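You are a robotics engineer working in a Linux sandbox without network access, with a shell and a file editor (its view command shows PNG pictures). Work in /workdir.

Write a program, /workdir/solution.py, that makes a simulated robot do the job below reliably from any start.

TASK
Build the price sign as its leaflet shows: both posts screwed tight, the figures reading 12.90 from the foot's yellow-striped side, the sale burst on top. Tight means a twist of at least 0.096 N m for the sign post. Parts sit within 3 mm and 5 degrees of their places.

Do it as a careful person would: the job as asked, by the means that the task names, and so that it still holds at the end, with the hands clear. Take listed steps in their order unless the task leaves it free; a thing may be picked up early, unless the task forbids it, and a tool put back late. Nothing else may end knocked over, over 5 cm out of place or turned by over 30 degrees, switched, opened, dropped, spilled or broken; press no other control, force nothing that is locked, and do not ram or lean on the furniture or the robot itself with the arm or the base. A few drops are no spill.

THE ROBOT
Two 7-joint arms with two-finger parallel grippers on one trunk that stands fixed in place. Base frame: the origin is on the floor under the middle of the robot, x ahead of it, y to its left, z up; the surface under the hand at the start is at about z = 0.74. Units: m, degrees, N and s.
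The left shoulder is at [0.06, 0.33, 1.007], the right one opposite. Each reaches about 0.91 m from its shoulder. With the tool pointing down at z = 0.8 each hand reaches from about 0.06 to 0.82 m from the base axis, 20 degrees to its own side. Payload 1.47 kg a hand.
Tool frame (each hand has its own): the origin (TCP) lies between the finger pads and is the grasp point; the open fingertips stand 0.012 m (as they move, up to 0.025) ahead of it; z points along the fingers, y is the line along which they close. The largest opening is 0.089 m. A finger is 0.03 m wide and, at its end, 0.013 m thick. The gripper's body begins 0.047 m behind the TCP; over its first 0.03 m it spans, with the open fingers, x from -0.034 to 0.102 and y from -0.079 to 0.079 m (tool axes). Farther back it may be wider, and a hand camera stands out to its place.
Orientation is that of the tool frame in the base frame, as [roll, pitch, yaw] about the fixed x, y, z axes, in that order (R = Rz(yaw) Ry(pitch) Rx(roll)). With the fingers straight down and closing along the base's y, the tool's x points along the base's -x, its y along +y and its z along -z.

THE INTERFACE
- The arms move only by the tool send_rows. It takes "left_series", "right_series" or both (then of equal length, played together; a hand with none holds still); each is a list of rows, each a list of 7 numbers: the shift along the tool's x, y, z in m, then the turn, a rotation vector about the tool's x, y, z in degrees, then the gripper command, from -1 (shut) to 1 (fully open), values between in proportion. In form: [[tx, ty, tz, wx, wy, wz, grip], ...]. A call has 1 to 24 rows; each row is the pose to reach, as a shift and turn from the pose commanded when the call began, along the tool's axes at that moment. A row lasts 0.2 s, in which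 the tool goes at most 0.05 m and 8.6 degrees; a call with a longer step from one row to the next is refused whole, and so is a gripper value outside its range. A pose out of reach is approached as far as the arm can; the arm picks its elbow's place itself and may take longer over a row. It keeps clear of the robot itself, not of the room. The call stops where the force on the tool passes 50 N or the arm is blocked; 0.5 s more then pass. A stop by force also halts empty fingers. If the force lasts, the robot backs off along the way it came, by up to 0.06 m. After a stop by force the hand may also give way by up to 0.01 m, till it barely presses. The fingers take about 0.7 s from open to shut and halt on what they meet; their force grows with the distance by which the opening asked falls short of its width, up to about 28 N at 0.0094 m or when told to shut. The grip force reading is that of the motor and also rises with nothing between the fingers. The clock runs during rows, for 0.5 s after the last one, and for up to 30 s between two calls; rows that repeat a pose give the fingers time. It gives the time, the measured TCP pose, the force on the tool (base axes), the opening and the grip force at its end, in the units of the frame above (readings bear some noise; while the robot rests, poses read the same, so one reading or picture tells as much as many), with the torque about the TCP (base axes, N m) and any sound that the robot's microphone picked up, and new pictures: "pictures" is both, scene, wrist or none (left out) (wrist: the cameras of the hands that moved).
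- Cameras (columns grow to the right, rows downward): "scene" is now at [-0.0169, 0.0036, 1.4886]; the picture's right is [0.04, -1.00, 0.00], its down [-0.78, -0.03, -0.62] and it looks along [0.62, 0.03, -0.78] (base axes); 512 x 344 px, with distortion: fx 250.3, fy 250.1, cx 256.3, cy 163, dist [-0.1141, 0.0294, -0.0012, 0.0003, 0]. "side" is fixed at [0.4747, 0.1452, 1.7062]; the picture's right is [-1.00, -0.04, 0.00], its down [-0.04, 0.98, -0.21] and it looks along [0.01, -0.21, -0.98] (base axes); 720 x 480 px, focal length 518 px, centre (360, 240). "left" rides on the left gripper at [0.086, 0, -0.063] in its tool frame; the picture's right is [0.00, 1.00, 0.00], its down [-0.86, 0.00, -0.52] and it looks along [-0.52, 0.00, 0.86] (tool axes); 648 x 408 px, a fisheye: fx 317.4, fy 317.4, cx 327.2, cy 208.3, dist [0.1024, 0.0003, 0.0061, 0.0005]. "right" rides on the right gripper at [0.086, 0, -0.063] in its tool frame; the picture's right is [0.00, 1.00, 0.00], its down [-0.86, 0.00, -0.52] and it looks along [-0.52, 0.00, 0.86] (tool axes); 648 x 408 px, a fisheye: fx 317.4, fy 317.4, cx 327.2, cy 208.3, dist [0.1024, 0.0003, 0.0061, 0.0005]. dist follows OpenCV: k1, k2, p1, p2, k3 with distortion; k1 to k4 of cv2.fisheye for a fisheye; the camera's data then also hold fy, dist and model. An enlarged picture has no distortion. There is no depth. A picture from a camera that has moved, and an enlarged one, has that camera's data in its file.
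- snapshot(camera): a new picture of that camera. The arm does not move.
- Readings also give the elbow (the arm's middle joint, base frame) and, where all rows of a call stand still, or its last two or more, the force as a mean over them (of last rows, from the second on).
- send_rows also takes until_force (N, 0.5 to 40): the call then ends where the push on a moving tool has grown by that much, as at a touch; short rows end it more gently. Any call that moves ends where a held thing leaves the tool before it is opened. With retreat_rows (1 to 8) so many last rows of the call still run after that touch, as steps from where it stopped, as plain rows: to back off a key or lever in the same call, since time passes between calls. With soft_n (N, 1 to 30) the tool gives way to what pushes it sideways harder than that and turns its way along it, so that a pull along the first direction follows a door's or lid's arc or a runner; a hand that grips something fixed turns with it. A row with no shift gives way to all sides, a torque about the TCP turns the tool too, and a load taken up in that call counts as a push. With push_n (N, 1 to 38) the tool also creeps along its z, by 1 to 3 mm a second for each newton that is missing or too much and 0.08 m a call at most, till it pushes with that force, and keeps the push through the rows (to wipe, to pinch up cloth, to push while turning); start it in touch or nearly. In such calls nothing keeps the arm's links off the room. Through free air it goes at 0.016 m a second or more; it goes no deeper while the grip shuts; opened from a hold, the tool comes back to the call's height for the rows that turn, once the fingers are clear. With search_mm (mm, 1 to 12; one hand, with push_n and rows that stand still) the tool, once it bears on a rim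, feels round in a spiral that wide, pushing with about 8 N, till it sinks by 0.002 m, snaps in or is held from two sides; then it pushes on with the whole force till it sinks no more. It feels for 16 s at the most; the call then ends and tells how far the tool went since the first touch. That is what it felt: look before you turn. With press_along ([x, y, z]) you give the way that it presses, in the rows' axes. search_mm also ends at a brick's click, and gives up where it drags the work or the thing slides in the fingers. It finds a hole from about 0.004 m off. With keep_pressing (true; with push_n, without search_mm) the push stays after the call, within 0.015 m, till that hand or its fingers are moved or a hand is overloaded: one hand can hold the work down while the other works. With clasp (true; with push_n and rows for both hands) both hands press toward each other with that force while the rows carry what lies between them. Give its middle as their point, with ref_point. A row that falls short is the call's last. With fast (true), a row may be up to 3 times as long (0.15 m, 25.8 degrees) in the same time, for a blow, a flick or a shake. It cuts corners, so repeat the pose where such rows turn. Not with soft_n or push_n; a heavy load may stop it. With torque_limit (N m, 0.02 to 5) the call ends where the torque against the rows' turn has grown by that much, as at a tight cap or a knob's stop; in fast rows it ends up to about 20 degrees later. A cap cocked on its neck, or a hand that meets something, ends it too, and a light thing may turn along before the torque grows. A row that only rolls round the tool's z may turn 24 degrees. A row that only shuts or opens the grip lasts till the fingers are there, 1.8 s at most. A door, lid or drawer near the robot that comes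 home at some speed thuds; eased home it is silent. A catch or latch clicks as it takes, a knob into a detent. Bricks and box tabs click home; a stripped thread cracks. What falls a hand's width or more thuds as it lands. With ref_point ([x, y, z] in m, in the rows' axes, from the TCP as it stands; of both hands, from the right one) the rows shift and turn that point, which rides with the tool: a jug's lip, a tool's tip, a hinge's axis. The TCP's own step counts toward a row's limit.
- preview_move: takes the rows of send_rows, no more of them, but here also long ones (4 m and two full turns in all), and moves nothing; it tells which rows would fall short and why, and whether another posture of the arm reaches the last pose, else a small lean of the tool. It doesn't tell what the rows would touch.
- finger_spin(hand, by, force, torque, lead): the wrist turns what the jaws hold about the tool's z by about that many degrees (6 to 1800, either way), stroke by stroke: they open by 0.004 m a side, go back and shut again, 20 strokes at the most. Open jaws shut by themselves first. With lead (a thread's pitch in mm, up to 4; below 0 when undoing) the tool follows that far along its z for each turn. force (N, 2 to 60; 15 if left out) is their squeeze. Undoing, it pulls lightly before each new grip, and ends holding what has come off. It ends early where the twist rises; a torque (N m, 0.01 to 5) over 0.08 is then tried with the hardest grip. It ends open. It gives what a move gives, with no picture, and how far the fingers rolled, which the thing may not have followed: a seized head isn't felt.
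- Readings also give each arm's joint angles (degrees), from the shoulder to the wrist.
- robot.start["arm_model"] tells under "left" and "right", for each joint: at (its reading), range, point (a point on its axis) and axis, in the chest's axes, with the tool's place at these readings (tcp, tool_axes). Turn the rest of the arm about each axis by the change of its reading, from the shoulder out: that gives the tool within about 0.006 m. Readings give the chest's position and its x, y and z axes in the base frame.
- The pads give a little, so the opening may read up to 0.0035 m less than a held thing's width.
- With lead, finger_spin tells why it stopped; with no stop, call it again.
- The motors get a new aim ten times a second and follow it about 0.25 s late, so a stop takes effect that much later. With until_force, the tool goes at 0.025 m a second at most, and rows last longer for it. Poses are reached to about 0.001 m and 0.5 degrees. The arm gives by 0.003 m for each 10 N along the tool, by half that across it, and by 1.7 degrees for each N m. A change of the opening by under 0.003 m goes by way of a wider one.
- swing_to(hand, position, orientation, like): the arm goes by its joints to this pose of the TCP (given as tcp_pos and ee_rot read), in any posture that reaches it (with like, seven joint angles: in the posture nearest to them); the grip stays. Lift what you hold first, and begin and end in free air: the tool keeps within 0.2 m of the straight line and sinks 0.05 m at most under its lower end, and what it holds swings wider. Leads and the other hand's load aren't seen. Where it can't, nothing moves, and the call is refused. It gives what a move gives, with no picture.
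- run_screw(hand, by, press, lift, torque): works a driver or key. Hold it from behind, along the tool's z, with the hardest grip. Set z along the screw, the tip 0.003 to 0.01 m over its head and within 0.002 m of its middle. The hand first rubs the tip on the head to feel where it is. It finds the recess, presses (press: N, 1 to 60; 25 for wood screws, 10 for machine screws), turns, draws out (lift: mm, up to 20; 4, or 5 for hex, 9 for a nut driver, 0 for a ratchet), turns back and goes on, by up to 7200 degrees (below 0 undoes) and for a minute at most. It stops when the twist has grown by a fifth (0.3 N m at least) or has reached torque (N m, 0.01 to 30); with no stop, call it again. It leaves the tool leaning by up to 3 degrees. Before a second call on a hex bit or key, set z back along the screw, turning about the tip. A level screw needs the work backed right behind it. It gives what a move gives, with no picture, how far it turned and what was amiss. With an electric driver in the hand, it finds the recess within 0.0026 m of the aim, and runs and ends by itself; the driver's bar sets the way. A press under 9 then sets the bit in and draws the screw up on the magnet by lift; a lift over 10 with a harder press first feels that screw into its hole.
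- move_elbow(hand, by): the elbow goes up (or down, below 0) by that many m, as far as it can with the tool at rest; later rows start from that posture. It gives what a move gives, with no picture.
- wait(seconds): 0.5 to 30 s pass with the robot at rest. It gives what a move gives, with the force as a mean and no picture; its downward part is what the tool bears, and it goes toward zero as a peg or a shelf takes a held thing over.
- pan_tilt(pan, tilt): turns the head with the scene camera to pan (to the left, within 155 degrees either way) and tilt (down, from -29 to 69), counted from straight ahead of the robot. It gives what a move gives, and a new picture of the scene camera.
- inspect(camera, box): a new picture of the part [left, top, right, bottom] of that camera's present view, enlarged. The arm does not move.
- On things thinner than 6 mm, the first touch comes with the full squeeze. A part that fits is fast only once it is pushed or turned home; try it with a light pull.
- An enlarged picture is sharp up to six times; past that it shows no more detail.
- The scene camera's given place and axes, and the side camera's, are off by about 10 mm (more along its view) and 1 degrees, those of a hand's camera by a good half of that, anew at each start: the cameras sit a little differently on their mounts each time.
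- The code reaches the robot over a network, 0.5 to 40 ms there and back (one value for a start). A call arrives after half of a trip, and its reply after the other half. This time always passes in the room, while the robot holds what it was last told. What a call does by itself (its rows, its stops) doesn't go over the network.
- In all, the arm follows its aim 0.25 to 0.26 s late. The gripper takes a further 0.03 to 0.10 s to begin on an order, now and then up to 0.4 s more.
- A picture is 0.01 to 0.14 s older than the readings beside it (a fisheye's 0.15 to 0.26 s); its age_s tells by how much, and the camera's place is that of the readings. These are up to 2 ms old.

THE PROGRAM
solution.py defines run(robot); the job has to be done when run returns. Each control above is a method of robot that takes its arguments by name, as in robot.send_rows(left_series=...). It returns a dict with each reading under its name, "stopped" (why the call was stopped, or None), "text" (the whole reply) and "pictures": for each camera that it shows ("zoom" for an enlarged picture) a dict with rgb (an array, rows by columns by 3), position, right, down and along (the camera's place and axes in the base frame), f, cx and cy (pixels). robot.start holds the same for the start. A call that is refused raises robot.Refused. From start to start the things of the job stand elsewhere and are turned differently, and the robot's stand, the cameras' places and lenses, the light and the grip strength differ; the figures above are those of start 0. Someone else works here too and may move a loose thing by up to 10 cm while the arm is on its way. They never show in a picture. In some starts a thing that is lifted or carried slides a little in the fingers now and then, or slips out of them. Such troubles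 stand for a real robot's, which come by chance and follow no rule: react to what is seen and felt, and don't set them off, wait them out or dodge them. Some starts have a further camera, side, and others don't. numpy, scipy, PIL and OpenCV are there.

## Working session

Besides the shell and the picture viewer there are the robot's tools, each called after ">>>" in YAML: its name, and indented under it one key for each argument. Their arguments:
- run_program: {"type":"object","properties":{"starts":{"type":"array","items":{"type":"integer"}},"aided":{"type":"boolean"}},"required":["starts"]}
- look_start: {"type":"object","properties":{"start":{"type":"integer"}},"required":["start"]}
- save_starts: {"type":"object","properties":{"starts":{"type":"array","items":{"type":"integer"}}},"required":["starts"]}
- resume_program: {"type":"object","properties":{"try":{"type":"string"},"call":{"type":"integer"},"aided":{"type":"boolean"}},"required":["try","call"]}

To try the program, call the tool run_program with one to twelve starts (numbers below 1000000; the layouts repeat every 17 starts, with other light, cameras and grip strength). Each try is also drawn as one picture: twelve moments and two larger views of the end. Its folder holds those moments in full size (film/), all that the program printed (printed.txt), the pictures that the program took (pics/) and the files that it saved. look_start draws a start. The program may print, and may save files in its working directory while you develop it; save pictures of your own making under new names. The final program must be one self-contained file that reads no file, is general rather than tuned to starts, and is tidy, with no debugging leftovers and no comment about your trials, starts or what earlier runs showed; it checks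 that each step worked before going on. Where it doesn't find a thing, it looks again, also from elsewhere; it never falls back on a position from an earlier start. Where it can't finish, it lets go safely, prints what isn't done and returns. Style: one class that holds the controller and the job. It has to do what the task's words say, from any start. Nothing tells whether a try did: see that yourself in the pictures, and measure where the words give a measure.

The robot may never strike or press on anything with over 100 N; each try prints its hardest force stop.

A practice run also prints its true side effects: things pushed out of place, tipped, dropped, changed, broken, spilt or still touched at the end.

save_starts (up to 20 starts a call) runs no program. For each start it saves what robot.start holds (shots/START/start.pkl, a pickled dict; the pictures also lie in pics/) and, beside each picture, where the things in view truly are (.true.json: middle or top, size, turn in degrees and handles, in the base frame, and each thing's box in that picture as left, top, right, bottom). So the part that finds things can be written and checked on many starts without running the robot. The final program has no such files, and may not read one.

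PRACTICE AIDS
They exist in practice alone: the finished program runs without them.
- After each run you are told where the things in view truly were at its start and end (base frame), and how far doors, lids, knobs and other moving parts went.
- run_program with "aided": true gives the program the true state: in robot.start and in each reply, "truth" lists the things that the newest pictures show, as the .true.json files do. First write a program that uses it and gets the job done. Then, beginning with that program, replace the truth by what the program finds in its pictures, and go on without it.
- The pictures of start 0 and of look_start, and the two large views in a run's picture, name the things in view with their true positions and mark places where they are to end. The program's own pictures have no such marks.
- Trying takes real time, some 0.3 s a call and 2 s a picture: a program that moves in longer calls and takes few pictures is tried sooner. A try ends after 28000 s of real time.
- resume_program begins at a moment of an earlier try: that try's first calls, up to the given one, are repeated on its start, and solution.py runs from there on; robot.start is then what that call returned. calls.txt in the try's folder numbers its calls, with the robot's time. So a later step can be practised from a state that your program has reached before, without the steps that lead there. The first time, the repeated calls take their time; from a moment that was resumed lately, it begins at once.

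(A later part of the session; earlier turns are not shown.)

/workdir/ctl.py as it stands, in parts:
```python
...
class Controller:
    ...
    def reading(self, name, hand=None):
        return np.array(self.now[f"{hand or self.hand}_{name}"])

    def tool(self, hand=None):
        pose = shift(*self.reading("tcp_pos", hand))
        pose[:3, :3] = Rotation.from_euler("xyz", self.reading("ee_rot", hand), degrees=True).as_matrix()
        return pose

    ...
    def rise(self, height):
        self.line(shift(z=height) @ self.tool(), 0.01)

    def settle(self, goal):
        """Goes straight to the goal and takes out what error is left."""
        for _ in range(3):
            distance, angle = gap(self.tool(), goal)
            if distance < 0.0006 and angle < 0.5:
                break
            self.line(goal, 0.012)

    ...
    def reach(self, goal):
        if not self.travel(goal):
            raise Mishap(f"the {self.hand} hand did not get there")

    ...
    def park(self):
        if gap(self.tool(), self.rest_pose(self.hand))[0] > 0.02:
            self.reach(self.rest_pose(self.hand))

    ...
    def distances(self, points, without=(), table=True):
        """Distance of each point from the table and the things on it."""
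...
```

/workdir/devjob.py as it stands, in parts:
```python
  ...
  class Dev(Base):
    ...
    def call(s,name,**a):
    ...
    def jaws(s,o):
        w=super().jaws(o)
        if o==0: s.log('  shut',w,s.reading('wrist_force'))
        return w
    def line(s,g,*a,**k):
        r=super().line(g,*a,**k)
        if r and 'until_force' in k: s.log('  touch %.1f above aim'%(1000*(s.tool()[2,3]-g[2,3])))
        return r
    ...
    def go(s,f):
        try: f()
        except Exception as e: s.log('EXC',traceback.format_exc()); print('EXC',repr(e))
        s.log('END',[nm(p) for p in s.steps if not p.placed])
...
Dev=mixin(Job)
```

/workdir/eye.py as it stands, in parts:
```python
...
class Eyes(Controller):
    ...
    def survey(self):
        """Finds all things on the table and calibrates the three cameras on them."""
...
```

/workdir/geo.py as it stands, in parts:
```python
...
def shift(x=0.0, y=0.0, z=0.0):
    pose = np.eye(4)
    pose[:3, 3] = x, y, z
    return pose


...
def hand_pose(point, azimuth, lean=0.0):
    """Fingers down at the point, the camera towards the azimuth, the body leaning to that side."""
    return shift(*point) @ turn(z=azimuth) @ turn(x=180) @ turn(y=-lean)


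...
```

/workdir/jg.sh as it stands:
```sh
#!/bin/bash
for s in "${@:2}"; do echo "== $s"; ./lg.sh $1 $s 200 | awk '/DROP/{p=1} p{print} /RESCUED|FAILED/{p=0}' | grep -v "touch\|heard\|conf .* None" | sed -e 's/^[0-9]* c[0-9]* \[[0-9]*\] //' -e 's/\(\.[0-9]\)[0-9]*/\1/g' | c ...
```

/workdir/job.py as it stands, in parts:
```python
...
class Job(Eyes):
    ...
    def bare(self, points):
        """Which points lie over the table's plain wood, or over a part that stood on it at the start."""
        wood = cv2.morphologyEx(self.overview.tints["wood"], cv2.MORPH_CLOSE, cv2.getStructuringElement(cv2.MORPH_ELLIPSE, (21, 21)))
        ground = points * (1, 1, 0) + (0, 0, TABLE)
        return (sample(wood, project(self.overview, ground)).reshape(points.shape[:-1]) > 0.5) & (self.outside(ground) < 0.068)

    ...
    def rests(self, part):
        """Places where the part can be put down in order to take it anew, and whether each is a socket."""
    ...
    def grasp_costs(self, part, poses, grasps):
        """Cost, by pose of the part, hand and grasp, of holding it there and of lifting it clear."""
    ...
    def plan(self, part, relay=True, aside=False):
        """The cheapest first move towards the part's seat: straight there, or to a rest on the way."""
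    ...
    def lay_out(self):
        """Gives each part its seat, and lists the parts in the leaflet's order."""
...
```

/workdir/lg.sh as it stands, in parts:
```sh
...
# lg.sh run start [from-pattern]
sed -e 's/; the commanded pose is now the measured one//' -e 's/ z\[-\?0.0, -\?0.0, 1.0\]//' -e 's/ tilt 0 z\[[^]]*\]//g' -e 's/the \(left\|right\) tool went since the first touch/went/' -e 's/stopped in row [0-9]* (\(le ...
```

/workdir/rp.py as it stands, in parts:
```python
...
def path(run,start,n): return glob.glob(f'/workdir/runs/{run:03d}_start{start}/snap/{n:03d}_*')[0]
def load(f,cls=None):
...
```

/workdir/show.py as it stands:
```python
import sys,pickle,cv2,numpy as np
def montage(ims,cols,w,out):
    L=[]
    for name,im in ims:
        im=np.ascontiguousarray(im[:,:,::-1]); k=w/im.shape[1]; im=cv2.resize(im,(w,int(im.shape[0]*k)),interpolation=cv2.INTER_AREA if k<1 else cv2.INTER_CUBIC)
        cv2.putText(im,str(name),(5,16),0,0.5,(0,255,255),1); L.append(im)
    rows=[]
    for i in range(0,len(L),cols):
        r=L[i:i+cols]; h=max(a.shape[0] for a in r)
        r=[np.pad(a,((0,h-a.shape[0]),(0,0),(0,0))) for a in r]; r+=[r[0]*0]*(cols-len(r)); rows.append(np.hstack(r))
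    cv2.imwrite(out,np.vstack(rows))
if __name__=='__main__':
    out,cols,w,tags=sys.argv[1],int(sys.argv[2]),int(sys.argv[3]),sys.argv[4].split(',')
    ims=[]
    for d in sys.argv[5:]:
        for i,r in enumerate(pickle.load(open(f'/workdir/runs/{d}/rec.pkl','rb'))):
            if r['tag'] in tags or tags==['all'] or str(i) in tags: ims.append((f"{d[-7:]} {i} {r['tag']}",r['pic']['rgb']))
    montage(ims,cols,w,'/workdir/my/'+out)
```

```bash
cd /workdir && sed -i 's/| grep -v "shut 0/| grep -v "stops so far[^,]*, the hardest at [0-9]* N.\\]$" | grep -v "shut 0/' lg.sh && cat lg.sh && ./jg.sh 21 8 | head -90; ./jg.sh 21 0 | head -100
```

```text
#!/bin/bash
# lg.sh run start [from-pattern]
sed -e 's/; the commanded pose is now the measured one//' -e 's/ z\[-\?0.0, -\?0.0, 1.0\]//' -e 's/ tilt 0 z\[[^]]*\]//g' -e 's/the \(left\|right\) tool went since the first touch/went/' -e 's/stopped in row [0-9]* (\(left\|right\) hand)//' -e 's/  */ /g' runs/$(printf %03d $1)_start$2/log.txt | grep -v "stops so far[^,]*, the hardest at [0-9]* N.\]$" | grep -v "shut 0\|strokes" | cut -c1-${3:-190}
== 8
DROP tile1 [539.1 27.9 847.5] yaw -80.2 z[0.0, -0.2, 0.9]
likely tile1 [(0.8, [601, -2, 742]), (0.5, [576, 3, 768])]
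exam 6 tile1 r True 3 share 0.8 [583.9 21.2 742.3] yaw -144.2 z[0.0, -1.0, 0.0] | err [0.3 0.5 0.3] -0.2 tilt 90 z[0.7, 0.7]
SLIDE tile1 ('left', array([-31.8, 31.8, -0. ]), 'lean 0') from [600.3 -1.5 742.3]
exam 7 tile1 l True 3 share 0.7 [568.1 38.3 742.3] yaw -143.7 z[0.0, -1.0, 0.0] | err [-0.3 -0.2 0.3] 0.3 tilt 90 z[0.7, 0.7]
TAKE tile1 left cost 17.2 rest [518.7 -42.1 748. ] yaw -45.0 side lean 70
MISHAP the fingers missed the tile
exam 8 tile1 l True 3 share 0.7 [619.4 -25.3 742.3] yaw -143.8 z[0.0, -1.0, -0.0] | err [-0.1 0.1 0.3] 0.2 tilt 90 z[0.7, 0.7]
TAKE tile1 right cost 18.6 rest [518.7 -42.1 748. ] yaw -45.0 side lean 60
! REFUSED swing_to it found no way there; nothing moved
gauge 9 tile1 True share 0.9 [-0. 0.4 0.2] [ 0.6 -0. 0. ] | err [0.4 0.4 0.5] -0.2
lower tile1 True off [0.1 0.6 0.1]
exam 10 tile1 r True 2 share 0.9 [518.9 -41.7 748. ] yaw -45.0 z[-0.0, 0.0, 1.0] | err [0.4 0.7 0. ] -0.0
RESCUED tile1 3
DROP rail [ 764.8 -154.3 825. ] yaw -138.1 z[-0.0, 0.4, 0.8]
likely rail [(0.9, [799, -184, 751]), (0.8, [774, -176, 776])]
exam 15 rail r True 3 share 0.9 [ 783.5 -172.4 750.8] yaw 49.0 z[-0.0, 1.0, -0.0] | err [ 0.2 -0.2 -0.2] 0.0 tilt 90 z[0.7, 0.7]
SLIDE rail ('right', array([-101.4, -27.2, 0. ]), 'lean 35') from [ 798.2 -185.2 750.8]
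exam 16 rail r True 3 share 0.9 [ 698.7 -199.8 750.8] yaw 45.6 z[-0.0, 1.0, -0.0] | err [ 0.6 -0.5 -0.2] -0.4 tilt 90 z[0.7, 0.7]
TAKE rail right cost 19.6 rest [ 620. -220. 740.] yaw 135.0 side lean 78
gauge 18 rail True share 0.9 [ 0. 0.1 -1.1] [ 0.5 -0. 0. ] | err [-0.2 -0. 0.1] 0.0
lower rail True off [-0.5 -0.2 0.3]
exam 19 rail r True 2 share 0.9 [ 620.2 -220.5 740. ] yaw 135.0 | err [-0.5 0.2 0.5] -0.0
RESCUED rail 2
DROP post [577.7 204.6 812.8] yaw -141.9 z[0.0, 0.0, 1.0]
likely post [(0.7, [542, 134, 750]), (0.5, [486, 109, 798])]
exam 21 post l True 3 share 0.6 [538.6 182.2 759.4] yaw -89.6 z[0.9, 0.0, -0.1] | err [-0.1 1.1 -0.5] 0.0 tilt 98 z[0.7, 0.7]
SLIDE post ('left', array([ -0., -30., -0.]), 'lean 20') from [538.9 141.1 753.5]
exam 22 post l True 3 share 0.7 [539.1 181.6 759.3] yaw -89.5 z[0.9, 0.0, -0.1] | err [ 0.5 0.4 -0. ] 0.0 tilt 98 z[0.7, 0.7]
TAKE post left cost 14.5 rest [563.4 231.4 748. ] yaw 135.4 side lean 60
lower post True off [ 0.2 -0.5 -0.1]
exam 23 post l True 2 share 0.9 [563.2 231. 748. ] yaw -134.6 | err [-0.1 0.2 0.5] 0.0
RESCUED post 2
== 0
DROP tile1 [525.5 2.8 869.8] yaw -26.5 z[-0.0, 0.0, 1.0]
likely tile1 [(0.8, [326, 101, 758]), (0.5, [614, 387, 758])]
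exam 6 tile1 r True 3 share 0.8 [301.8 117.2 758. ] yaw 55.3 z[-1.0, 0.0, 0.0] | err [0.1 0.1 0. ] 7.3 tilt 90 z[0.7, 0.7]
SLIDE tile1 ('left', array([ 42.4, -42.4, -0. ]), 'lean nan') from [326.1 103.1 758. ]
exam 7 tile1 l True 3 share 0.6 [318.1 101.8 758. ] yaw 72.1 z[-1.0, 0.0, -0.0] | err [0.8 0.8 0. ] 23.1 tilt 90 z[0.7, 0.7]
SLIDE tile1 ('left', array([ 21.2, -21.2, -0. ]), 'lean nan') from [342.8 88.8 758. ]
exam 8 tile1 l True 3 share 0.8 [328.6 91.6 758. ] yaw 65.3 z[-1.0, 0.0, -0.0] | err [0.4 0.6 0. ] 2.3 tilt 90 z[0.7, 0.7]
SLIDE tile1 ('left', array([ 37.5, -65. , -0. ]), 'lean nan') from [353.4 78.6 758. ]
exam 9 tile1 l True 3 share 0.5 [326.1 57.9 742.3] yaw 61.2 z[0.0, 1.0, 0.0] | err [-0.3 -0.6 0.3] 0.2 tilt 90 z[0.7, 0.7]
TAKE tile1 left cost 26.6 rest [412.9 7.2 742.2] yaw 75.2 z[0.0, 1.0, 0.0] side lean 90
MISHAP the fingers missed the tile
exam 10 tile1 l True 3 share 0.6 [328.3 57.7 742.4] yaw 60.1 z[0.0, 1.0, 0.0] | err [-0.6 -0.3 2.6] -0.9 tilt 90 z[0.7, 0.7] <<<<<
TAKE tile1 left cost 26.7 rest [412.9 7.2 742.2] yaw 75.2 z[0.0, 1.0, 0.0] side lean 90
MISHAP the fingers missed the tile
exam 11 tile1 l True 3 share 0.5 [328.9 58.2 742.3] yaw 60.8 z[0.0, 1.0, 0.0] | err [0.3 0.6 0.3] -0.2 tilt 90 z[0.7, 0.7]
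TAKE tile1 left cost 26.5 rest [412.9 7.2 742.2] yaw 75.2 z[0.0, 1.0, 0.0] side lean 90
! send_rows ['stops so far: 1, the hardest at 50 N', ': the force on the tool passed its limit at 50 N (the readings are from after the stop); the commanded pose is 
MISHAP the fingers missed the tile
exam 12 tile1 l True 3 share 0.5 [309.9 80.6 742.3] yaw 52.3 z[0.0, 1.0, 0.0] | err [0. 0.5 0.3] 0.3 tilt 90 z[0.7, 0.7]
TAKE tile1 left cost 26.5 rest [412.9 7.2 742.2] yaw 75.2 z[0.0, 1.0, 0.0] side lean 90
! send_rows ['stops so far: 2, the hardest at 50 N', ': the force on the tool passed its limit at 50 N (the readings are from after the stop); the commanded pose is 
MISHAP the fingers missed the tile
exam 13 tile1 l True 3 share 0.5 [289.9 93.2 742.3] yaw 54.9 z[0.0, 1.0, 0.0] | err [-0.1 0.2 0.3] -0.1 tilt 90 z[0.7, 0.7]
TAKE tile1 left cost 26.7 rest [412.9 7.2 742.2] yaw 75.2 z[0.0, 1.0, 0.0] side lean 90
MISHAP the fingers missed the tile
exam 14 tile1 l True 3 share 0.6 [276.1 100.9 742.3] yaw 58.0 z[0.0, 1.0, 0.0] | err [-0.2 0. 0.3] 1.0 tilt 90 z[0.7, 0.7]
TAKE tile1 right cost 26.8 rest [412.9 7.2 742.2] yaw 75.2 z[0.0, 1.0, 0.0] side lean 90
! send_rows ['stops so far: 3, the hardest at 50 N', ': the force on the tool passed its limit at 50 N (the readings are from after the stop); the commanded pose is 
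MISHAP the fingers missed the tile
exam 15 tile1 r True 3 share 0.7 [250. 109.9 742.3] yaw 60.3 z[0.0, 1.0, 0.0] | err [0.3 0.1 0.3] 0.3 tilt 90 z[0.7, 0.7]
TAKE tile1 left cost 16.7 rest [412.4 -78.1 748. ] yaw 135.2 side lean 70
gauge 16 tile1 True share 0.9 [-0. 0. -2.4] [-0.5 -0. -0. ] | err [-0.3 0.1 -1.7] 0.2 tilt 1 z[0.7, 0.8]
lower tile1 True off [-0.3 -0.6 -2.1]
exam 17 tile1 l True 2 share 0.9 [412.8 -78. 748. ] yaw 135.2 z[-0.0, -0.0, 1.0] | err [ 0.1 0.4 -0. ] 0.2
RESCUED tile1 10
DROP burst [619.5 -4.8 873.9] yaw 102.0 z[0.0, -0.1, 0.9]
likely burst [(0.6, [570, -23, 758]), (0.5, [511, -36, 758])]
exam 19 burst r True 3 share 0.9 [638.1 -6.2 757.4] yaw -74.8 z[-0.1, 0.9, -0.0] | err [-0.1 0.6 0. ] 0.2 tilt 94 z[0.7, 0.7]
SLIDE burst ('left', array([ 51.9, -30.1, -0. ]), 'lean nan') from [575.9 -22.4 753. ]
exam 20 burst l True 3 share 0.9 [638.1 -6.2 757.8] yaw -74.5 z[-0.1, 0.9, -0.0] | err [-0.1 0.2 0.4] 0.5 tilt 94 z[0.7, 0.7]
TAKE burst right cost 15.4 rest [ 712.1 -101.5 748. ] yaw 135.3 side lean 40
gauge 21 burst True share 0.7 [0. 1.8 0.4] [ 2. -0. -0.] | err [-0.5 0. 0.7] 0.2 tilt 1 z[0.8, 0.9]
lower burst True off [-0. -0.2 20.7]
exam 22 burst r True 2 share 0.9 [ 711.9 -102.5 748. ] yaw 135.3 z[0.0, 0.0, 1.0] | err [-0.2 0.3 0.3] 0.3 tilt 4 z[0.7, 0.8]
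RESCUED burst 2
DROP rail [541.3 41.7 877.9] yaw 130.1 z[-0.0, -0.5, 0.8]
likely rail [(0.9, [466, -29, 751]), (0.6, [493, -53, 751])]
exam 25 rail r True 3 share 0.9 [450.8 -42.3 750.8] yaw 139.8 z[-0.0, 1.0, -0.0] | err [ 0.4 -0.4 -0.2] -0.2 tilt 90 z[0.7, 0.7]
SLIDE rail ('left', array([ 72.4, -19.4, -0. ]), 'lean nan') from [463.4 -27.4 750.8]
exam 26 rail l True 2 share 0.9 [522.2 -60.9 750.8] yaw 139.9 z[0.0, 1.0, -0.0] | err [-0.2 -0. -0.2] -0.1 tilt 90 z[0.7, 0.7]
TAKE rail left cost 14.3 rest [520. -20. 740.] yaw -14.8 side lean 62
conf 27 rail LOW share 0.0 moved 0.0 0.0 | err [-0.2 -0. -0.2] -0.1 tilt 90 z[0.7, 0.7]
MISHAP the rail is not where it was
exam 28 rail l True 2 share 0.9 [522. -60.7 750.8] yaw 139.9 z[-0.0, 1.0, -0.0] | err [-0.4 0.3 -0.2] -0.1 tilt 90 z[0.7, 0.7]
TAKE rail left cost 14.3 rest [520. -20. 740.] yaw -14.8 side lean 62
conf 29 rail LOW share 0.0 moved 0.0 0.0 | err [-0.4 0.3 -0.2] -0.1 tilt 90 z[0.7, 0.7]
MISHAP the rail is not where it was
exam 30 rail l True 2 share 0.9 [522.4 -60.9 750.8] yaw 140.0 z[-0.0, 1.0, -0.0] | err [-0.1 0.1 -0.2] -0.0 tilt 90 z[0.7, 0.7]
TAKE rail left cost 14.3 rest [520. -20. 740.] yaw -14.8 side lean 62
conf 31 rail LOW share 0.0 moved 0.0 0.0 | err [-0.1 0.1 -0.2] -0.0 tilt 90 z[0.7, 0.7]
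MISHAP the rail is not where it was
exam 32 rail l True 2 share 0.9 [522.3 -60.8 750.8] yaw 140.0 z[0.0, 1.0, -0.0] | err [-0.1 0.2 -0.2] -0.0 tilt 90 z[0.7, 0.7]
TAKE rail left cost 14.3 rest [520. -20. 740.] yaw -14.8 side lean 62
conf 33 rail LOW share 0.0 moved 0.0 0.0 | err [-0.1 0.2 -0.2] -0.0 tilt 90 z[0.7, 0.7]
MISHAP the rail is not where it was
exam 34 rail l True 2 share 0.9 [522.4 -60.8 750.8] yaw 139.8 z[0.0, 1.0, -0.0] | err [ 0. 0.1 -0.2] -0.2 tilt 90 z[0.7, 0.7]
TAKE rail left cost 14.3 rest [520. -20. 740.] yaw -14.8 side lean 62
conf 35 rail LOW share 0.0 moved 0.0 0.0 | err [ 0. 0.1 -0.2] -0.2 tilt 90 z[0.7, 0.7]
MISHAP the rail is not where it was
exam 36 rail l True 2 share 0.9 [522.3 -60.8 750.8] yaw 140.0 z[-0.0, 1.0, -0.0] | err [-0.2 0.1 -0.2] -0.0 tilt 90 z[0.7, 0.7]
TAKE rail left cost 14.3 rest [520. -20. 740.] yaw -14.8 side lean 62
conf 37 rail LOW share 0.0 moved 0.0 0.0 | err [-0.2 0.1 -0.2] -0.0 tilt 90 z[0.7, 0.7]
MISHAP the rail is not where it was
exam 38 rail l True 2 share 0.9 [522.4 -60.9 750.8] yaw 139.9 z[0.0, 1.0, -0.0] | err [-0. -0. -0.2] -0.1 tilt 90 z[0.7, 0.7]
TAKE rail left cost 14.3 rest [520. -20. 740.] yaw -14.8 side lean 62
conf 39 rail LOW share 0.0 moved 0.0 0.0 | err [-0. -0. -0.2] -0.1 tilt 90 z[0.7, 0.7]
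MISHAP the rail is not where it was
exam 40 rail l True 2 share 0.9 [522.4 -60.8 750.8] yaw 139.8 z[0.0, 1.0, -0.0] | err [-0. 0.1 -0.2] -0.2 tilt 90 z[0.7, 0.7]
TAKE rail left cost 14.3 rest [520. -20. 740.] yaw -14.8 side lean 62
conf 41 rail LOW share 0.0 moved 0.0 0.0 | err [-0. 0.1 -0.2] -0.2 tilt 90 z[0.7, 0.7]
MISHAP the rail is not where it was
exam 42 rail l True 2 share 0.9 [522.1 -60.7 750.8] yaw 139.9 z[0.0, 1.0, -0.0] | err [-0.4 0.3 -0.2] -0.1 tilt 90 z[0.7, 0.7]
TAKE rail left cost 14.3 rest [520. -20. 740.] yaw -14.8 side lean 62
conf 43 rail LOW share 0.0 moved 0.0 0.0 | err [-0.4 0.3 -0.2] -0.1 tilt 90 z[0.7, 0.7]
MISHAP the rail is not where it was
exam 44 rail l True 2 share 0.9 [522.2 -60.8 750.8] yaw 139.9 z[-0.0, 1.0, -0.0] | err [-0.3 0.1 -0.2] -0.1 tilt 90 z[0.7, 0.7]
TAKE rail left cost 14.3 rest [520. -20. 740.] yaw -14.8 side lean 62
conf 45 rail LOW share 0.0 moved 0.0 0.0 | err [-0.3 0.1 -0.2] -0.1 tilt 90 z[0.7, 0.7]
MISHAP the rail is not where it was
exam 46 rail l True 2 share 0.9 [522.2 -60.9 750.8] yaw 140.0 z[0.0, 1.0, -0.0] | err [-0.2 0. -0.2] -0.0 tilt 90 z[0.7, 0.7]
TAKE rail left cost 14.3 rest [520. -20. 740.] yaw -14.8 side lean 62
conf 47 rail LOW share 0.0 moved 0.0 0.0 | err [-0.2 0. -0.2] -0.0 tilt 90 z[0.7, 0.7]
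MISHAP the rail is not where it was
FAILED rail rounds
DROP post [529.7 114.5 815.2] yaw -125.5
likely post [(0.7, [540, 154, 750]), (0.6, [486, 157, 798])]
exam 49 post l True 3 share 0.8 [528.2 112.3 768.7] yaw 78.0 z[0.9, -0.0, -0.2] | err [0.5 0.5 0.7] 0.0 tilt 105 z[0.7, 0.7]
SLIDE post ('left', array([-21.2, 21.2, -0. ]), 'lean 0') from [536.5 151.5 757.7]
exam 50 post l True 3 share 0.8 [528.4 112. 767.8] yaw 78.1 z[0.9, 0.0, -0.2] | err [0.7 0.3 0.3] 0.0 tilt 105 z[0.7, 0.7]
```

```bash
cd /workdir && ./jg.sh 21 2 | tail -42; cat > solution.py <<'E'
import sys; sys.path.insert(0,'/workdir')
from devjob import *
def run(robot):
    d=Dev(robot)
    def f():
        d.survey(); d.lay_out(); d.use('left')
        spots=np.array([(x,y,TABLE) for x in np.arange(.35,.6,.02) for y in np.arange(-.1,.35,.02)])
        spots=spots[d.bare(spots)]
        p=spots[d.distances(spots,table=False).argmax()]; print(p,d.distances(spots,table=False).max())
        d.reach(hand_pose(p+(0,0,.08),180))
        for o in (0,.012,.02,.028,.036,.044,.056,.064,.075,.089):
            d.jaws(o); d.jaws(o); d.settle(hand_pose(p+(0,0,.03),180))
            r=d.line(hand_pose(p+(0,0,.005),180),.0005*2,until_force=2)
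            w=d.call('wait',seconds=0.5)
            print(o,d.reading('gripper_width'),round((d.tool()[2,3]-TABLE)*1000,2),d.reading('wrist_force'),r)
            d.rise(.015)
        d.park()
    d.go(f)
E
```

```text
== 2
DROP tile1 [455.3 55.9 840.8] yaw -28.9 z[-0.0, 0.0, 1.0]
likely tile1 [(0.8, [484, 95, 742]), (0.5, [643, 430, 758])]
exam 6 tile1 r True 3 share 0.7 [508.7 89.6 742.3] yaw 77.4 z[0.0, -1.0, -0.0] | err [-0.6 -0.3 0.3] 0.4 tilt 90 z[0.7, 0.7]
SLIDE tile1 ('left', array([ 7.8, 29. , -0. ]), 'lean 0') from [481.4 95.7 742.3]
exam 7 tile1 l True 3 share 0.7 [515.2 108.8 742.3] yaw 77.9 z[-0.0, -1.0, -0.0] | err [-0.2 0.6 0.3] -0.1 tilt 90 z[0.7, 0.7]
TAKE tile1 left cost 14.8 rest [412.8 -6.7 748. ] yaw -44.9 side lean 60
! REFUSED swing_to it found no way there; nothing moved
gauge 8 tile1 True share 0.9 [-0. 0.4 -0.2] [ 0.6 -0. 0. ] | err [-0.1 0.3 0.4] -0.0
lower tile1 True off [0.9 0. 0.2]
exam 9 tile1 l True 2 share 0.9 [413.6 -7. 748. ] yaw -44.9 | err [ 0.5 0.4 -0. ] 0.1
RESCUED tile1 2
DROP burst [685.8 27. 852.9] yaw 123.2 z[-0.0, -0.0, 1.0]
likely burst [(0.7, [635, -3, 758]), (0.5, [582, -35, 758])]
exam 11 burst l True 3 share 0.8 [701.2 32.1 742. ] yaw -56.6 z[0.0, 1.0, -0.0] | err [0.4 0.7 0. ] 0.4 tilt 90 z[0.7, 0.7]
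SLIDE burst ('left', array([-13. , 7.5, -0. ]), 'lean nan') from [647.4 -3.3 742. ]
exam 12 burst l True 3 share 0.8 [694. 36.2 742. ] yaw -56.8 z[0.0, 1.0, 0.0] | err [ 0. -0.2 0. ] 0.2 tilt 90 z[0.7, 0.7]
TAKE burst right cost 14.6 rest [711.3 -31. 748. ] yaw 135.3 side lean 50
! REFUSED swing_to it found no way there; nothing moved
! REFUSED swing_to it found no way there; nothing moved
UNREACHED right [692.8 -49.7 864.1] yaw -134.7 z[-0.7, 0.0, -0.6] [ 52. 38.5 -18.2 102.5 88.5 5.5 -77.8] [ 40.2 34.7 -20. 101. 101.5 24.3 72.1]
MISHAP the right hand did not get there
gauge 13 burst True share 0.8 [-0. -1.3 0.4] [-0.4 0. -0. ] | err [ 0.5 0.2 -0.1] -0.9 tilt 90 z[0.7, 0.7]
lower burst True off [ 1. -0.2 0.7]
exam 14 burst r True 2 share 0.8 [604.1 21.8 742. ] yaw 15.3 z[0.0, 1.0, -0.0] | err [0.2 0.6 0. ] -0.7 tilt 90 z[0.7, 0.7]
TAKE burst right cost 14.9 rest [711.3 -31. 748. ] yaw 135.3 side lean 60
gauge 15 burst True share 0.7 [ 0. 0.1 -0.2] [ 1.4 -0. 0. ] | err [-0.2 1.3 0.3] -0.5
lower burst True off [-0.2 -0.2 0. ]
exam 16 burst r True 2 share 0.9 [711.9 -30.6 748. ] yaw 135.3 z[0.0, 0.0, 1.0] | err [0.4 0.1 0.4] 0.3 tilt 2 z[0.7, 0.8]
RESCUED burst 4
DROP rail [616.2 145.3 885.1] yaw 116.1 z[-0.0, -0.5, 0.8]
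likely rail [(0.8, [605, 135, 776]), (0.5, [586, 164, 767])]
exam 19 rail l True 3 share 0.9 [605. 135.4 756. ] yaw 112.5 | err [ 0.4 -0.2 -0.5] 0.5
RESCUED rail 0
DROP post [495. 240. 813.3] yaw -169.1
likely post [(0.8, [482, 233, 798]), (0.5, [615, 417, 782])]
exam 21 post l True 3 share 0.9 [493.8 239.1 740. ] yaw -7.5 | err [-0.2 0.1 0.5] 0.0
FAILED post the post cannot be brought to its place
```

>>> run_program:
  starts: [0]
  aided: true

```text
start 0: the program ran to its end; ended at 212 s after 197 calls; force stops 0; side effects: none; picture: runs/022_start0/film.png
truly, at the start (base frame, m): sign foot middle [0.521, 0.07, 0.754], turned 167.0 degrees; figure rail middle [0.541, -0.136, 0.759], turned -46.0 degrees; figure one tile middle [0.412, -0.078, 0.776], turned -45.0 degrees; figure two tile middle [0.554, -0.22, 0.776], turned -45.0 degrees; figure nine tile middle [0.365, -0.03, 0.776], turned -45.0 degrees; figure zero tile middle [0.46, -0.125, 0.776], turned -45.0 degrees; sale burst middle [0.714, -0.099, 0.812], turned -45.0 degrees; sign post middle [0.401, 0.139, 0.789], turned -45.0 degrees; sign post middle [0.457, 0.196, 0.789], turned -45.0 degrees; figure seven tile middle [0.507, -0.172, 0.776], turned -45.0 degrees; figure five tile middle [0.318, 0.017, 0.776], turned -45.0 degrees; price sign leaflet middle [0.727, 0.207, 0.873], turned -47.0 degrees
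truly, at the end (base frame, m): sign foot middle [0.521, 0.07, 0.754], turned 167.0 degrees; figure rail middle [0.541, -0.136, 0.759], turned -46.0 degrees; figure one tile middle [0.412, -0.078, 0.776], turned -45.0 degrees; figure two tile middle [0.554, -0.22, 0.776], turned -45.0 degrees; figure nine tile middle [0.365, -0.03, 0.776], turned -45.0 degrees; figure zero tile middle [0.46, -0.125, 0.776], turned -45.0 degrees; sale burst middle [0.714, -0.099, 0.812], turned -45.0 degrees; sign post middle [0.401, 0.139, 0.789], turned -45.0 degrees; sign post middle [0.457, 0.196, 0.789], turned -45.0 degrees; figure seven tile middle [0.507, -0.172, 0.776], turned -45.0 degrees
truly, parts that move: pink tray left inner wall turns from 90 (shut) to 0 (open) degrees: 0 at the start, 0 to 0 on the way, 0 at the end; pink tray left wall top turns from 90 (shut) to 0 (open) degrees: 0 at the start, 0 to 0 on the way, 0 at the end; pink tray left outer wall turns from 90 (shut) to 0 (open) degrees: 0 at the start, 0 to 0 on the way, 0 at the end; pink tray left front ear turns from 90 (shut) to 0 (open) degrees: 0 at the start, 0 to 0 on the way, 0 at the end; pink tray left back ear turns from 90 (shut) to 0 (open) degrees: 0 at the start, 0 to 0 on the way, 0 at the end
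[ 0.6 -0.1  0.7] 0.06795338620412765
0 0.0 24.5 [ 0.1  0.4 -0.2] stopped in row 7 (left hand): the force on the tool changed by as much as was asked; the commanded pose now lies on the row's line, as far along as the tool got
0.012 0.0123 25.1 [ 1.  -0.6  0.4] stopped in row 7 (left hand): the force on the tool changed by as much as was asked; the commanded pose now lies on the row's line, as far along as the tool got
0.02 0.0202 25.2 [-0.2  0.2 -0.5] stopped in row 8 (left hand): the force on the tool changed by as much as was asked; the commanded pose now lies on the row's line, as far along as the tool got
0.028 0.0279 25.2 [ 0.4  0.4 -0.1] stopped in row 7 (left hand): the force on the tool changed by as much as was asked; the commanded pose now lies on the row's line, as far along as the tool got
0.036 0.0361 24.6 [ 0.   0.2 -0.7] stopped in row 7 (left hand): the force on the tool changed by as much as was asked; the commanded pose now lies on the row's line, as far along as the tool got
0.044 0.0437 23.8 [-0.2 -0.5 -0.2] stopped in row 8 (left hand): the force on the tool changed by as much as was asked; the commanded pose now lies on the row's line, as far along as the tool got
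0.056 0.0558 22.1 [0.7 0.  1. ] stopped in row 11 (left hand): the force on the tool changed by as much as was asked; the commanded pose now lies on the row's line, as far along as the tool got
0.064 0.0641 20.2 [0.  0.2 0.4] stopped in row 11 (left hand): the force on the tool changed by as much as was asked; the commanded pose now lies on the row's line, as far along as the tool got
0.075 0.0752 17.2 [ 0.  -0.8  0.3] stopped in row 17 (left hand): the force on the tool changed by as much as was asked; the commanded pose now lies on the row's line, as far along as the tool got
0.089 0.089 12.3 [-0.5 -0.2  0.7] stopped in row 20 (left hand): the force on the tool changed by as much as was asked; the commanded pose now lies on the row's line, as far along as the tool got
```

```bash
cd /workdir && cat rp.py feas.py feas2.py ed.py; ls runs/021_start2/snap | tail -3
```

```text
"""replay of saved vision inputs"""
import sys; sys.path.insert(0,'/workdir')
from devjob import *
import geo,glob
from show import montage
from dv import drawe
KINDS={v.name:v for v in vars(geo).values() if isinstance(v,Record) and hasattr(v,'solids')}
def path(run,start,n): return glob.glob(f'/workdir/runs/{run:03d}_start{start}/snap/{n:03d}_*')[0]
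def load(f,cls=None):
    d=pickle.load(open(f,'rb')); j=object.__new__(cls or Job); j.__dict__.update(d['state'])
    for t in j.things+[d['thing']]: t.kind=KINDS[t.kind.name]
    vs=[]
    for v in d['views']:
        rgb=cv2.imdecode(v.jpg,1); vs.append(Record(rgb=rgb,tints=tints(rgb),free=cv2.imdecode(v.free,0),camera=v.camera,f=v.f,centre=v.centre))
    j.barred=getattr(j,'barred',{h:[] for h in HANDS})
    j.fresh=d['state'].get('fresh')
    return j,d['thing'],vs
def pic(v,t,others=(),reach=3):
    im=v.rgb.copy(); im[v.free==0]=im[v.free==0]*0.6+(0,0,70)
    return drawe(v,t,others,reach,im,1.3)
if __name__=='__main__':
    out,cols,w=sys.argv[1],int(sys.argv[2]),int(sys.argv[3]); ims=[]
    for a in sys.argv[4:]:
        r,s,ns=a.split(':')
        for n in ns.split(','):
            f=path(int(r),int(s),int(n)); j,t,vs=load(f)
            if 'gauge' in f: t=Record(kind=t.kind,pose=j.tool()@inverse(j.load.grasp))
            ims+=[(f'{s}:{n}',pic(v,t,j.others(t))) for v in vs]
    montage(ims,cols,w,'/workdir/my/'+out)
from rp import *
import re,sys
class J(Job):
    def bare(s,p):
        l=apply(inverse(s.rack.pose),p); sg=np.sign(apply(inverse(s.rack.pose),s.foot.pose[:3,3])[1])
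        sx=np.sign(apply(inverse(s.rack.pose),s.stand.pose[:3,3])[0])
        r=(l[...,1]*sg>-0.085)&(l[...,0]*sx<0.3)&(l[...,0]*sx>-0.3)
        return r&(s.outside(p)<.068)
def states(kind):
    for d in sorted(glob.glob('/workdir/runs/01[56]_*')):
        if '016_start45' in d or '016_start38' in d: continue
        seen=set()
        for f in sorted(glob.glob(d+f'/snap/*exam_{kind}*')):
            j,t,_=load(f,J)
            k=[i for i,p in enumerate(j.steps) if p is t]
            if not k or k[0] in seen or j.load or t.lost: continue
            seen.add(k[0]); yield f,j,t
def fallen(j,t,rng):
    a=t.pose[:3,3]; b=j.seat_of(t)[:3,3]
    for _ in range(200):
        u=rng.choice([0,rng.uniform(),1],p=[.45,.35,.2]); c=a+(b-a)*u+rng.normal(0,.035,3)
        att=t.kind.attitudes[1]@turn(z=rng.choice([0,180]) if t.kind is not POST else 0)
        for h in (0,.016):
            p=shift(c[0],c[1],TABLE+h+.0002)@turn(z=rng.uniform(0,360))@att
            pts=np.vstack([np.array(list(product(*(np.linspace(l,hh,4) for l,hh in zip(*bx))))) for bx in t.kind.boxes])
            if h and j.distances(apply(p,t.kind.middle[None]*(1,1,1))*(1,1,0)+(0,0,TABLE+.01),[x for x in j.things if x is not j.foot],table=False)[0]>0: continue
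            if j.distances(apply(p,pts),[t],table=False).min()>0.0001 and j.bare(apply(p,pts)).all(): return p
if __name__=='__main__':
  rng=np.random.default_rng(int(sys.argv[2])); out=[]
  for f,j,t in states(sys.argv[1]):
    home=t.pose
    for k in range(int(sys.argv[3])):
        t.pose=home; p=fallen(j,t,rng); t.pose=p; t0=time.time(); m=j.plan(t)
        out.append(m.cost)
        if np.isinf(m.cost):
            tk=np.isfinite(j.grasp_costs(t,[p],t.kind.grasps)).sum()
            print(f.split('/')[-3],nm(t),'takes',tk,'foot frame',(inverse(j.foot.pose)@p@np.r_[t.kind.middle,1])[:3]*1000,'rack',(inverse(j.rack.pose)@p@np.r_[t.kind.middle,1])[:3]*1000,'%.1fs'%(time.time()-t0),flush=True)
  out=np.array(out); print(sys.argv[1],len(out),'inf',np.isinf(out).mean(),'two relays',(np.isfinite(out)&(out>22)).mean(),'last %.1fs'%(time.time()-t0))
from feas import *
rng=np.random.default_rng(int(sys.argv[2])); out=[]
for f,j,t in states(sys.argv[1]):
    home=t.pose
    for k in range(int(sys.argv[3])):
        t.pose=home; p=fallen(j,t,rng)
        if p is None: continue
        t.pose=p; t0=time.time(); hist=[]
        for n in range(4):
            m=j.plan(t)
            if np.isfinite(m.cost): break
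            s=j.best_slide(t,m.onward)
            if s is None: hist.append('none'); break
            hist.append((s.way*1000).round()[:2].tolist())
            t.pose=min(j.slides(t),key=lambda q:np.linalg.norm((apply(q,t.kind.middle)-middle_of(t)-s.way)[:2]))
        out.append((m.cost,len(hist)))
        if hist and (len(hist)>1 or np.isinf(m.cost)): print(f.split('/')[-3],nm(t),'%.0f'%m.cost,hist,'foot frame',(inverse(j.foot.pose)@p@np.r_[t.kind.middle,1])[:3]*1000,'%.1fs'%(time.time()-t0),flush=True)
out=np.array(out); print(sys.argv[1],len(out),'inf',np.isinf(out[:,0]).mean(),'slid',(out[:,1]>0).mean(),'two relays',(np.isfinite(out[:,0])&(out[:,0]>24)).mean())
def sub(f,a,b,n=1):
    s=open(f).read(); assert s.count(a)>=1,(f,a); assert n is None or s.count(a)==n,(f,a,s.count(a)); open(f,'w').write(s.replace(a,b))
def swap(f,start,end,new):
    s=open(f).read(); i=s.index(start); j=s.index(end,i+1) if end else len(s); open(f,'w').write(s[:i]+new+s[j:])
019_exam_rail.pkl
020_exam_post.pkl
021_exam_post.pkl
```

```bash
cd /workdir && cat > t3.py <<'E'
from feas import *
j,t,vs=load(path(21,2,21),J)
t.pose=shift(.4938,.2391,.74); t.lost=False
print([ (nm(x),pz(x.pose)) for x in j.things])
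print(j.grasp_costs(t,[t.pose],t.kind.grasps).round(1))
m=j.plan(t,aside=True); print(m.cost)
print(len(j.rests(t)))
E
python t3.py
```

```text
[('leaflet', '[706.9 191.1 740. ] yaw -42.3 z[0.0, -0.45, 0.89]'), ('tile rack', '[436.6 -30.3 740. ] yaw -44.9 z[-0.0, -0.0, 1.0]'), ('foot', '[614.9 149.7 740. ] yaw -38.1 z[-0.0, -0.0, 1.0]'), ('rail', '[605.  135.4 756. ] yaw 112.5 z[0.0, 0.0, 1.0]'), ('burst stand', '[711.3 -31.  740. ] yaw 135.3 z[0.0, 0.0, 1.0]'), ('post holder', '[429.6 238.3 740. ] yaw -134.9 z[-0.0, 0.0, 1.0]'), ('tile0', '[460.3 -54.  748. ] yaw -44.9 z[-0.0, -0.0, 1.0]'), ('tile1', '[413.6  -7.  748. ] yaw -44.9 z[-0.0, -0.0, 1.0]'), ('tile2', '[ 555.2 -148.6  748. ] yaw -44.9 z[-0.0, -0.0, 1.0]'), ('tile5', '[317.9  87.9 748. ] yaw -44.9 z[-0.0, -0.0, 1.0]'), ('tile7', '[ 507.7 -101.3  748. ] yaw -44.9 z[-0.0, -0.0, 1.0]'), ('tile9', '[365.4  40.6 748. ] yaw -44.9 z[-0.0, -0.0, 1.0]'), ('post', '[493.8 239.1 740. ] yaw 0.0 z[0.0, 0.0, 1.0]'), ('post', '[401.4 209.9 748. ] yaw -134.9 z[-0.0, 0.0, 1.0]'), ('burst', '[711.9 -30.6 748. ] yaw 135.3 z[0.0, 0.04, 1.0]')]
[[[0.  0.  0.  0.2 0.5 0.7 inf 0.8 0.  0.2 0.5 0.  6.2 4.5 inf 6.1 inf inf inf inf inf inf inf 5.8 inf inf inf inf inf inf inf inf inf inf inf inf inf inf inf inf inf inf inf inf inf inf inf inf
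   inf inf inf inf inf inf inf inf inf inf inf inf inf inf inf inf inf inf inf inf]
  [inf inf inf inf inf inf inf inf inf inf inf inf 5.6 inf inf inf inf inf inf inf inf inf inf 5.7 inf inf inf inf inf inf inf inf inf inf inf inf inf inf inf inf inf inf inf inf inf inf inf inf
   inf inf inf inf inf inf inf inf inf inf inf inf inf inf inf inf inf inf inf inf]]]
inf
48
```

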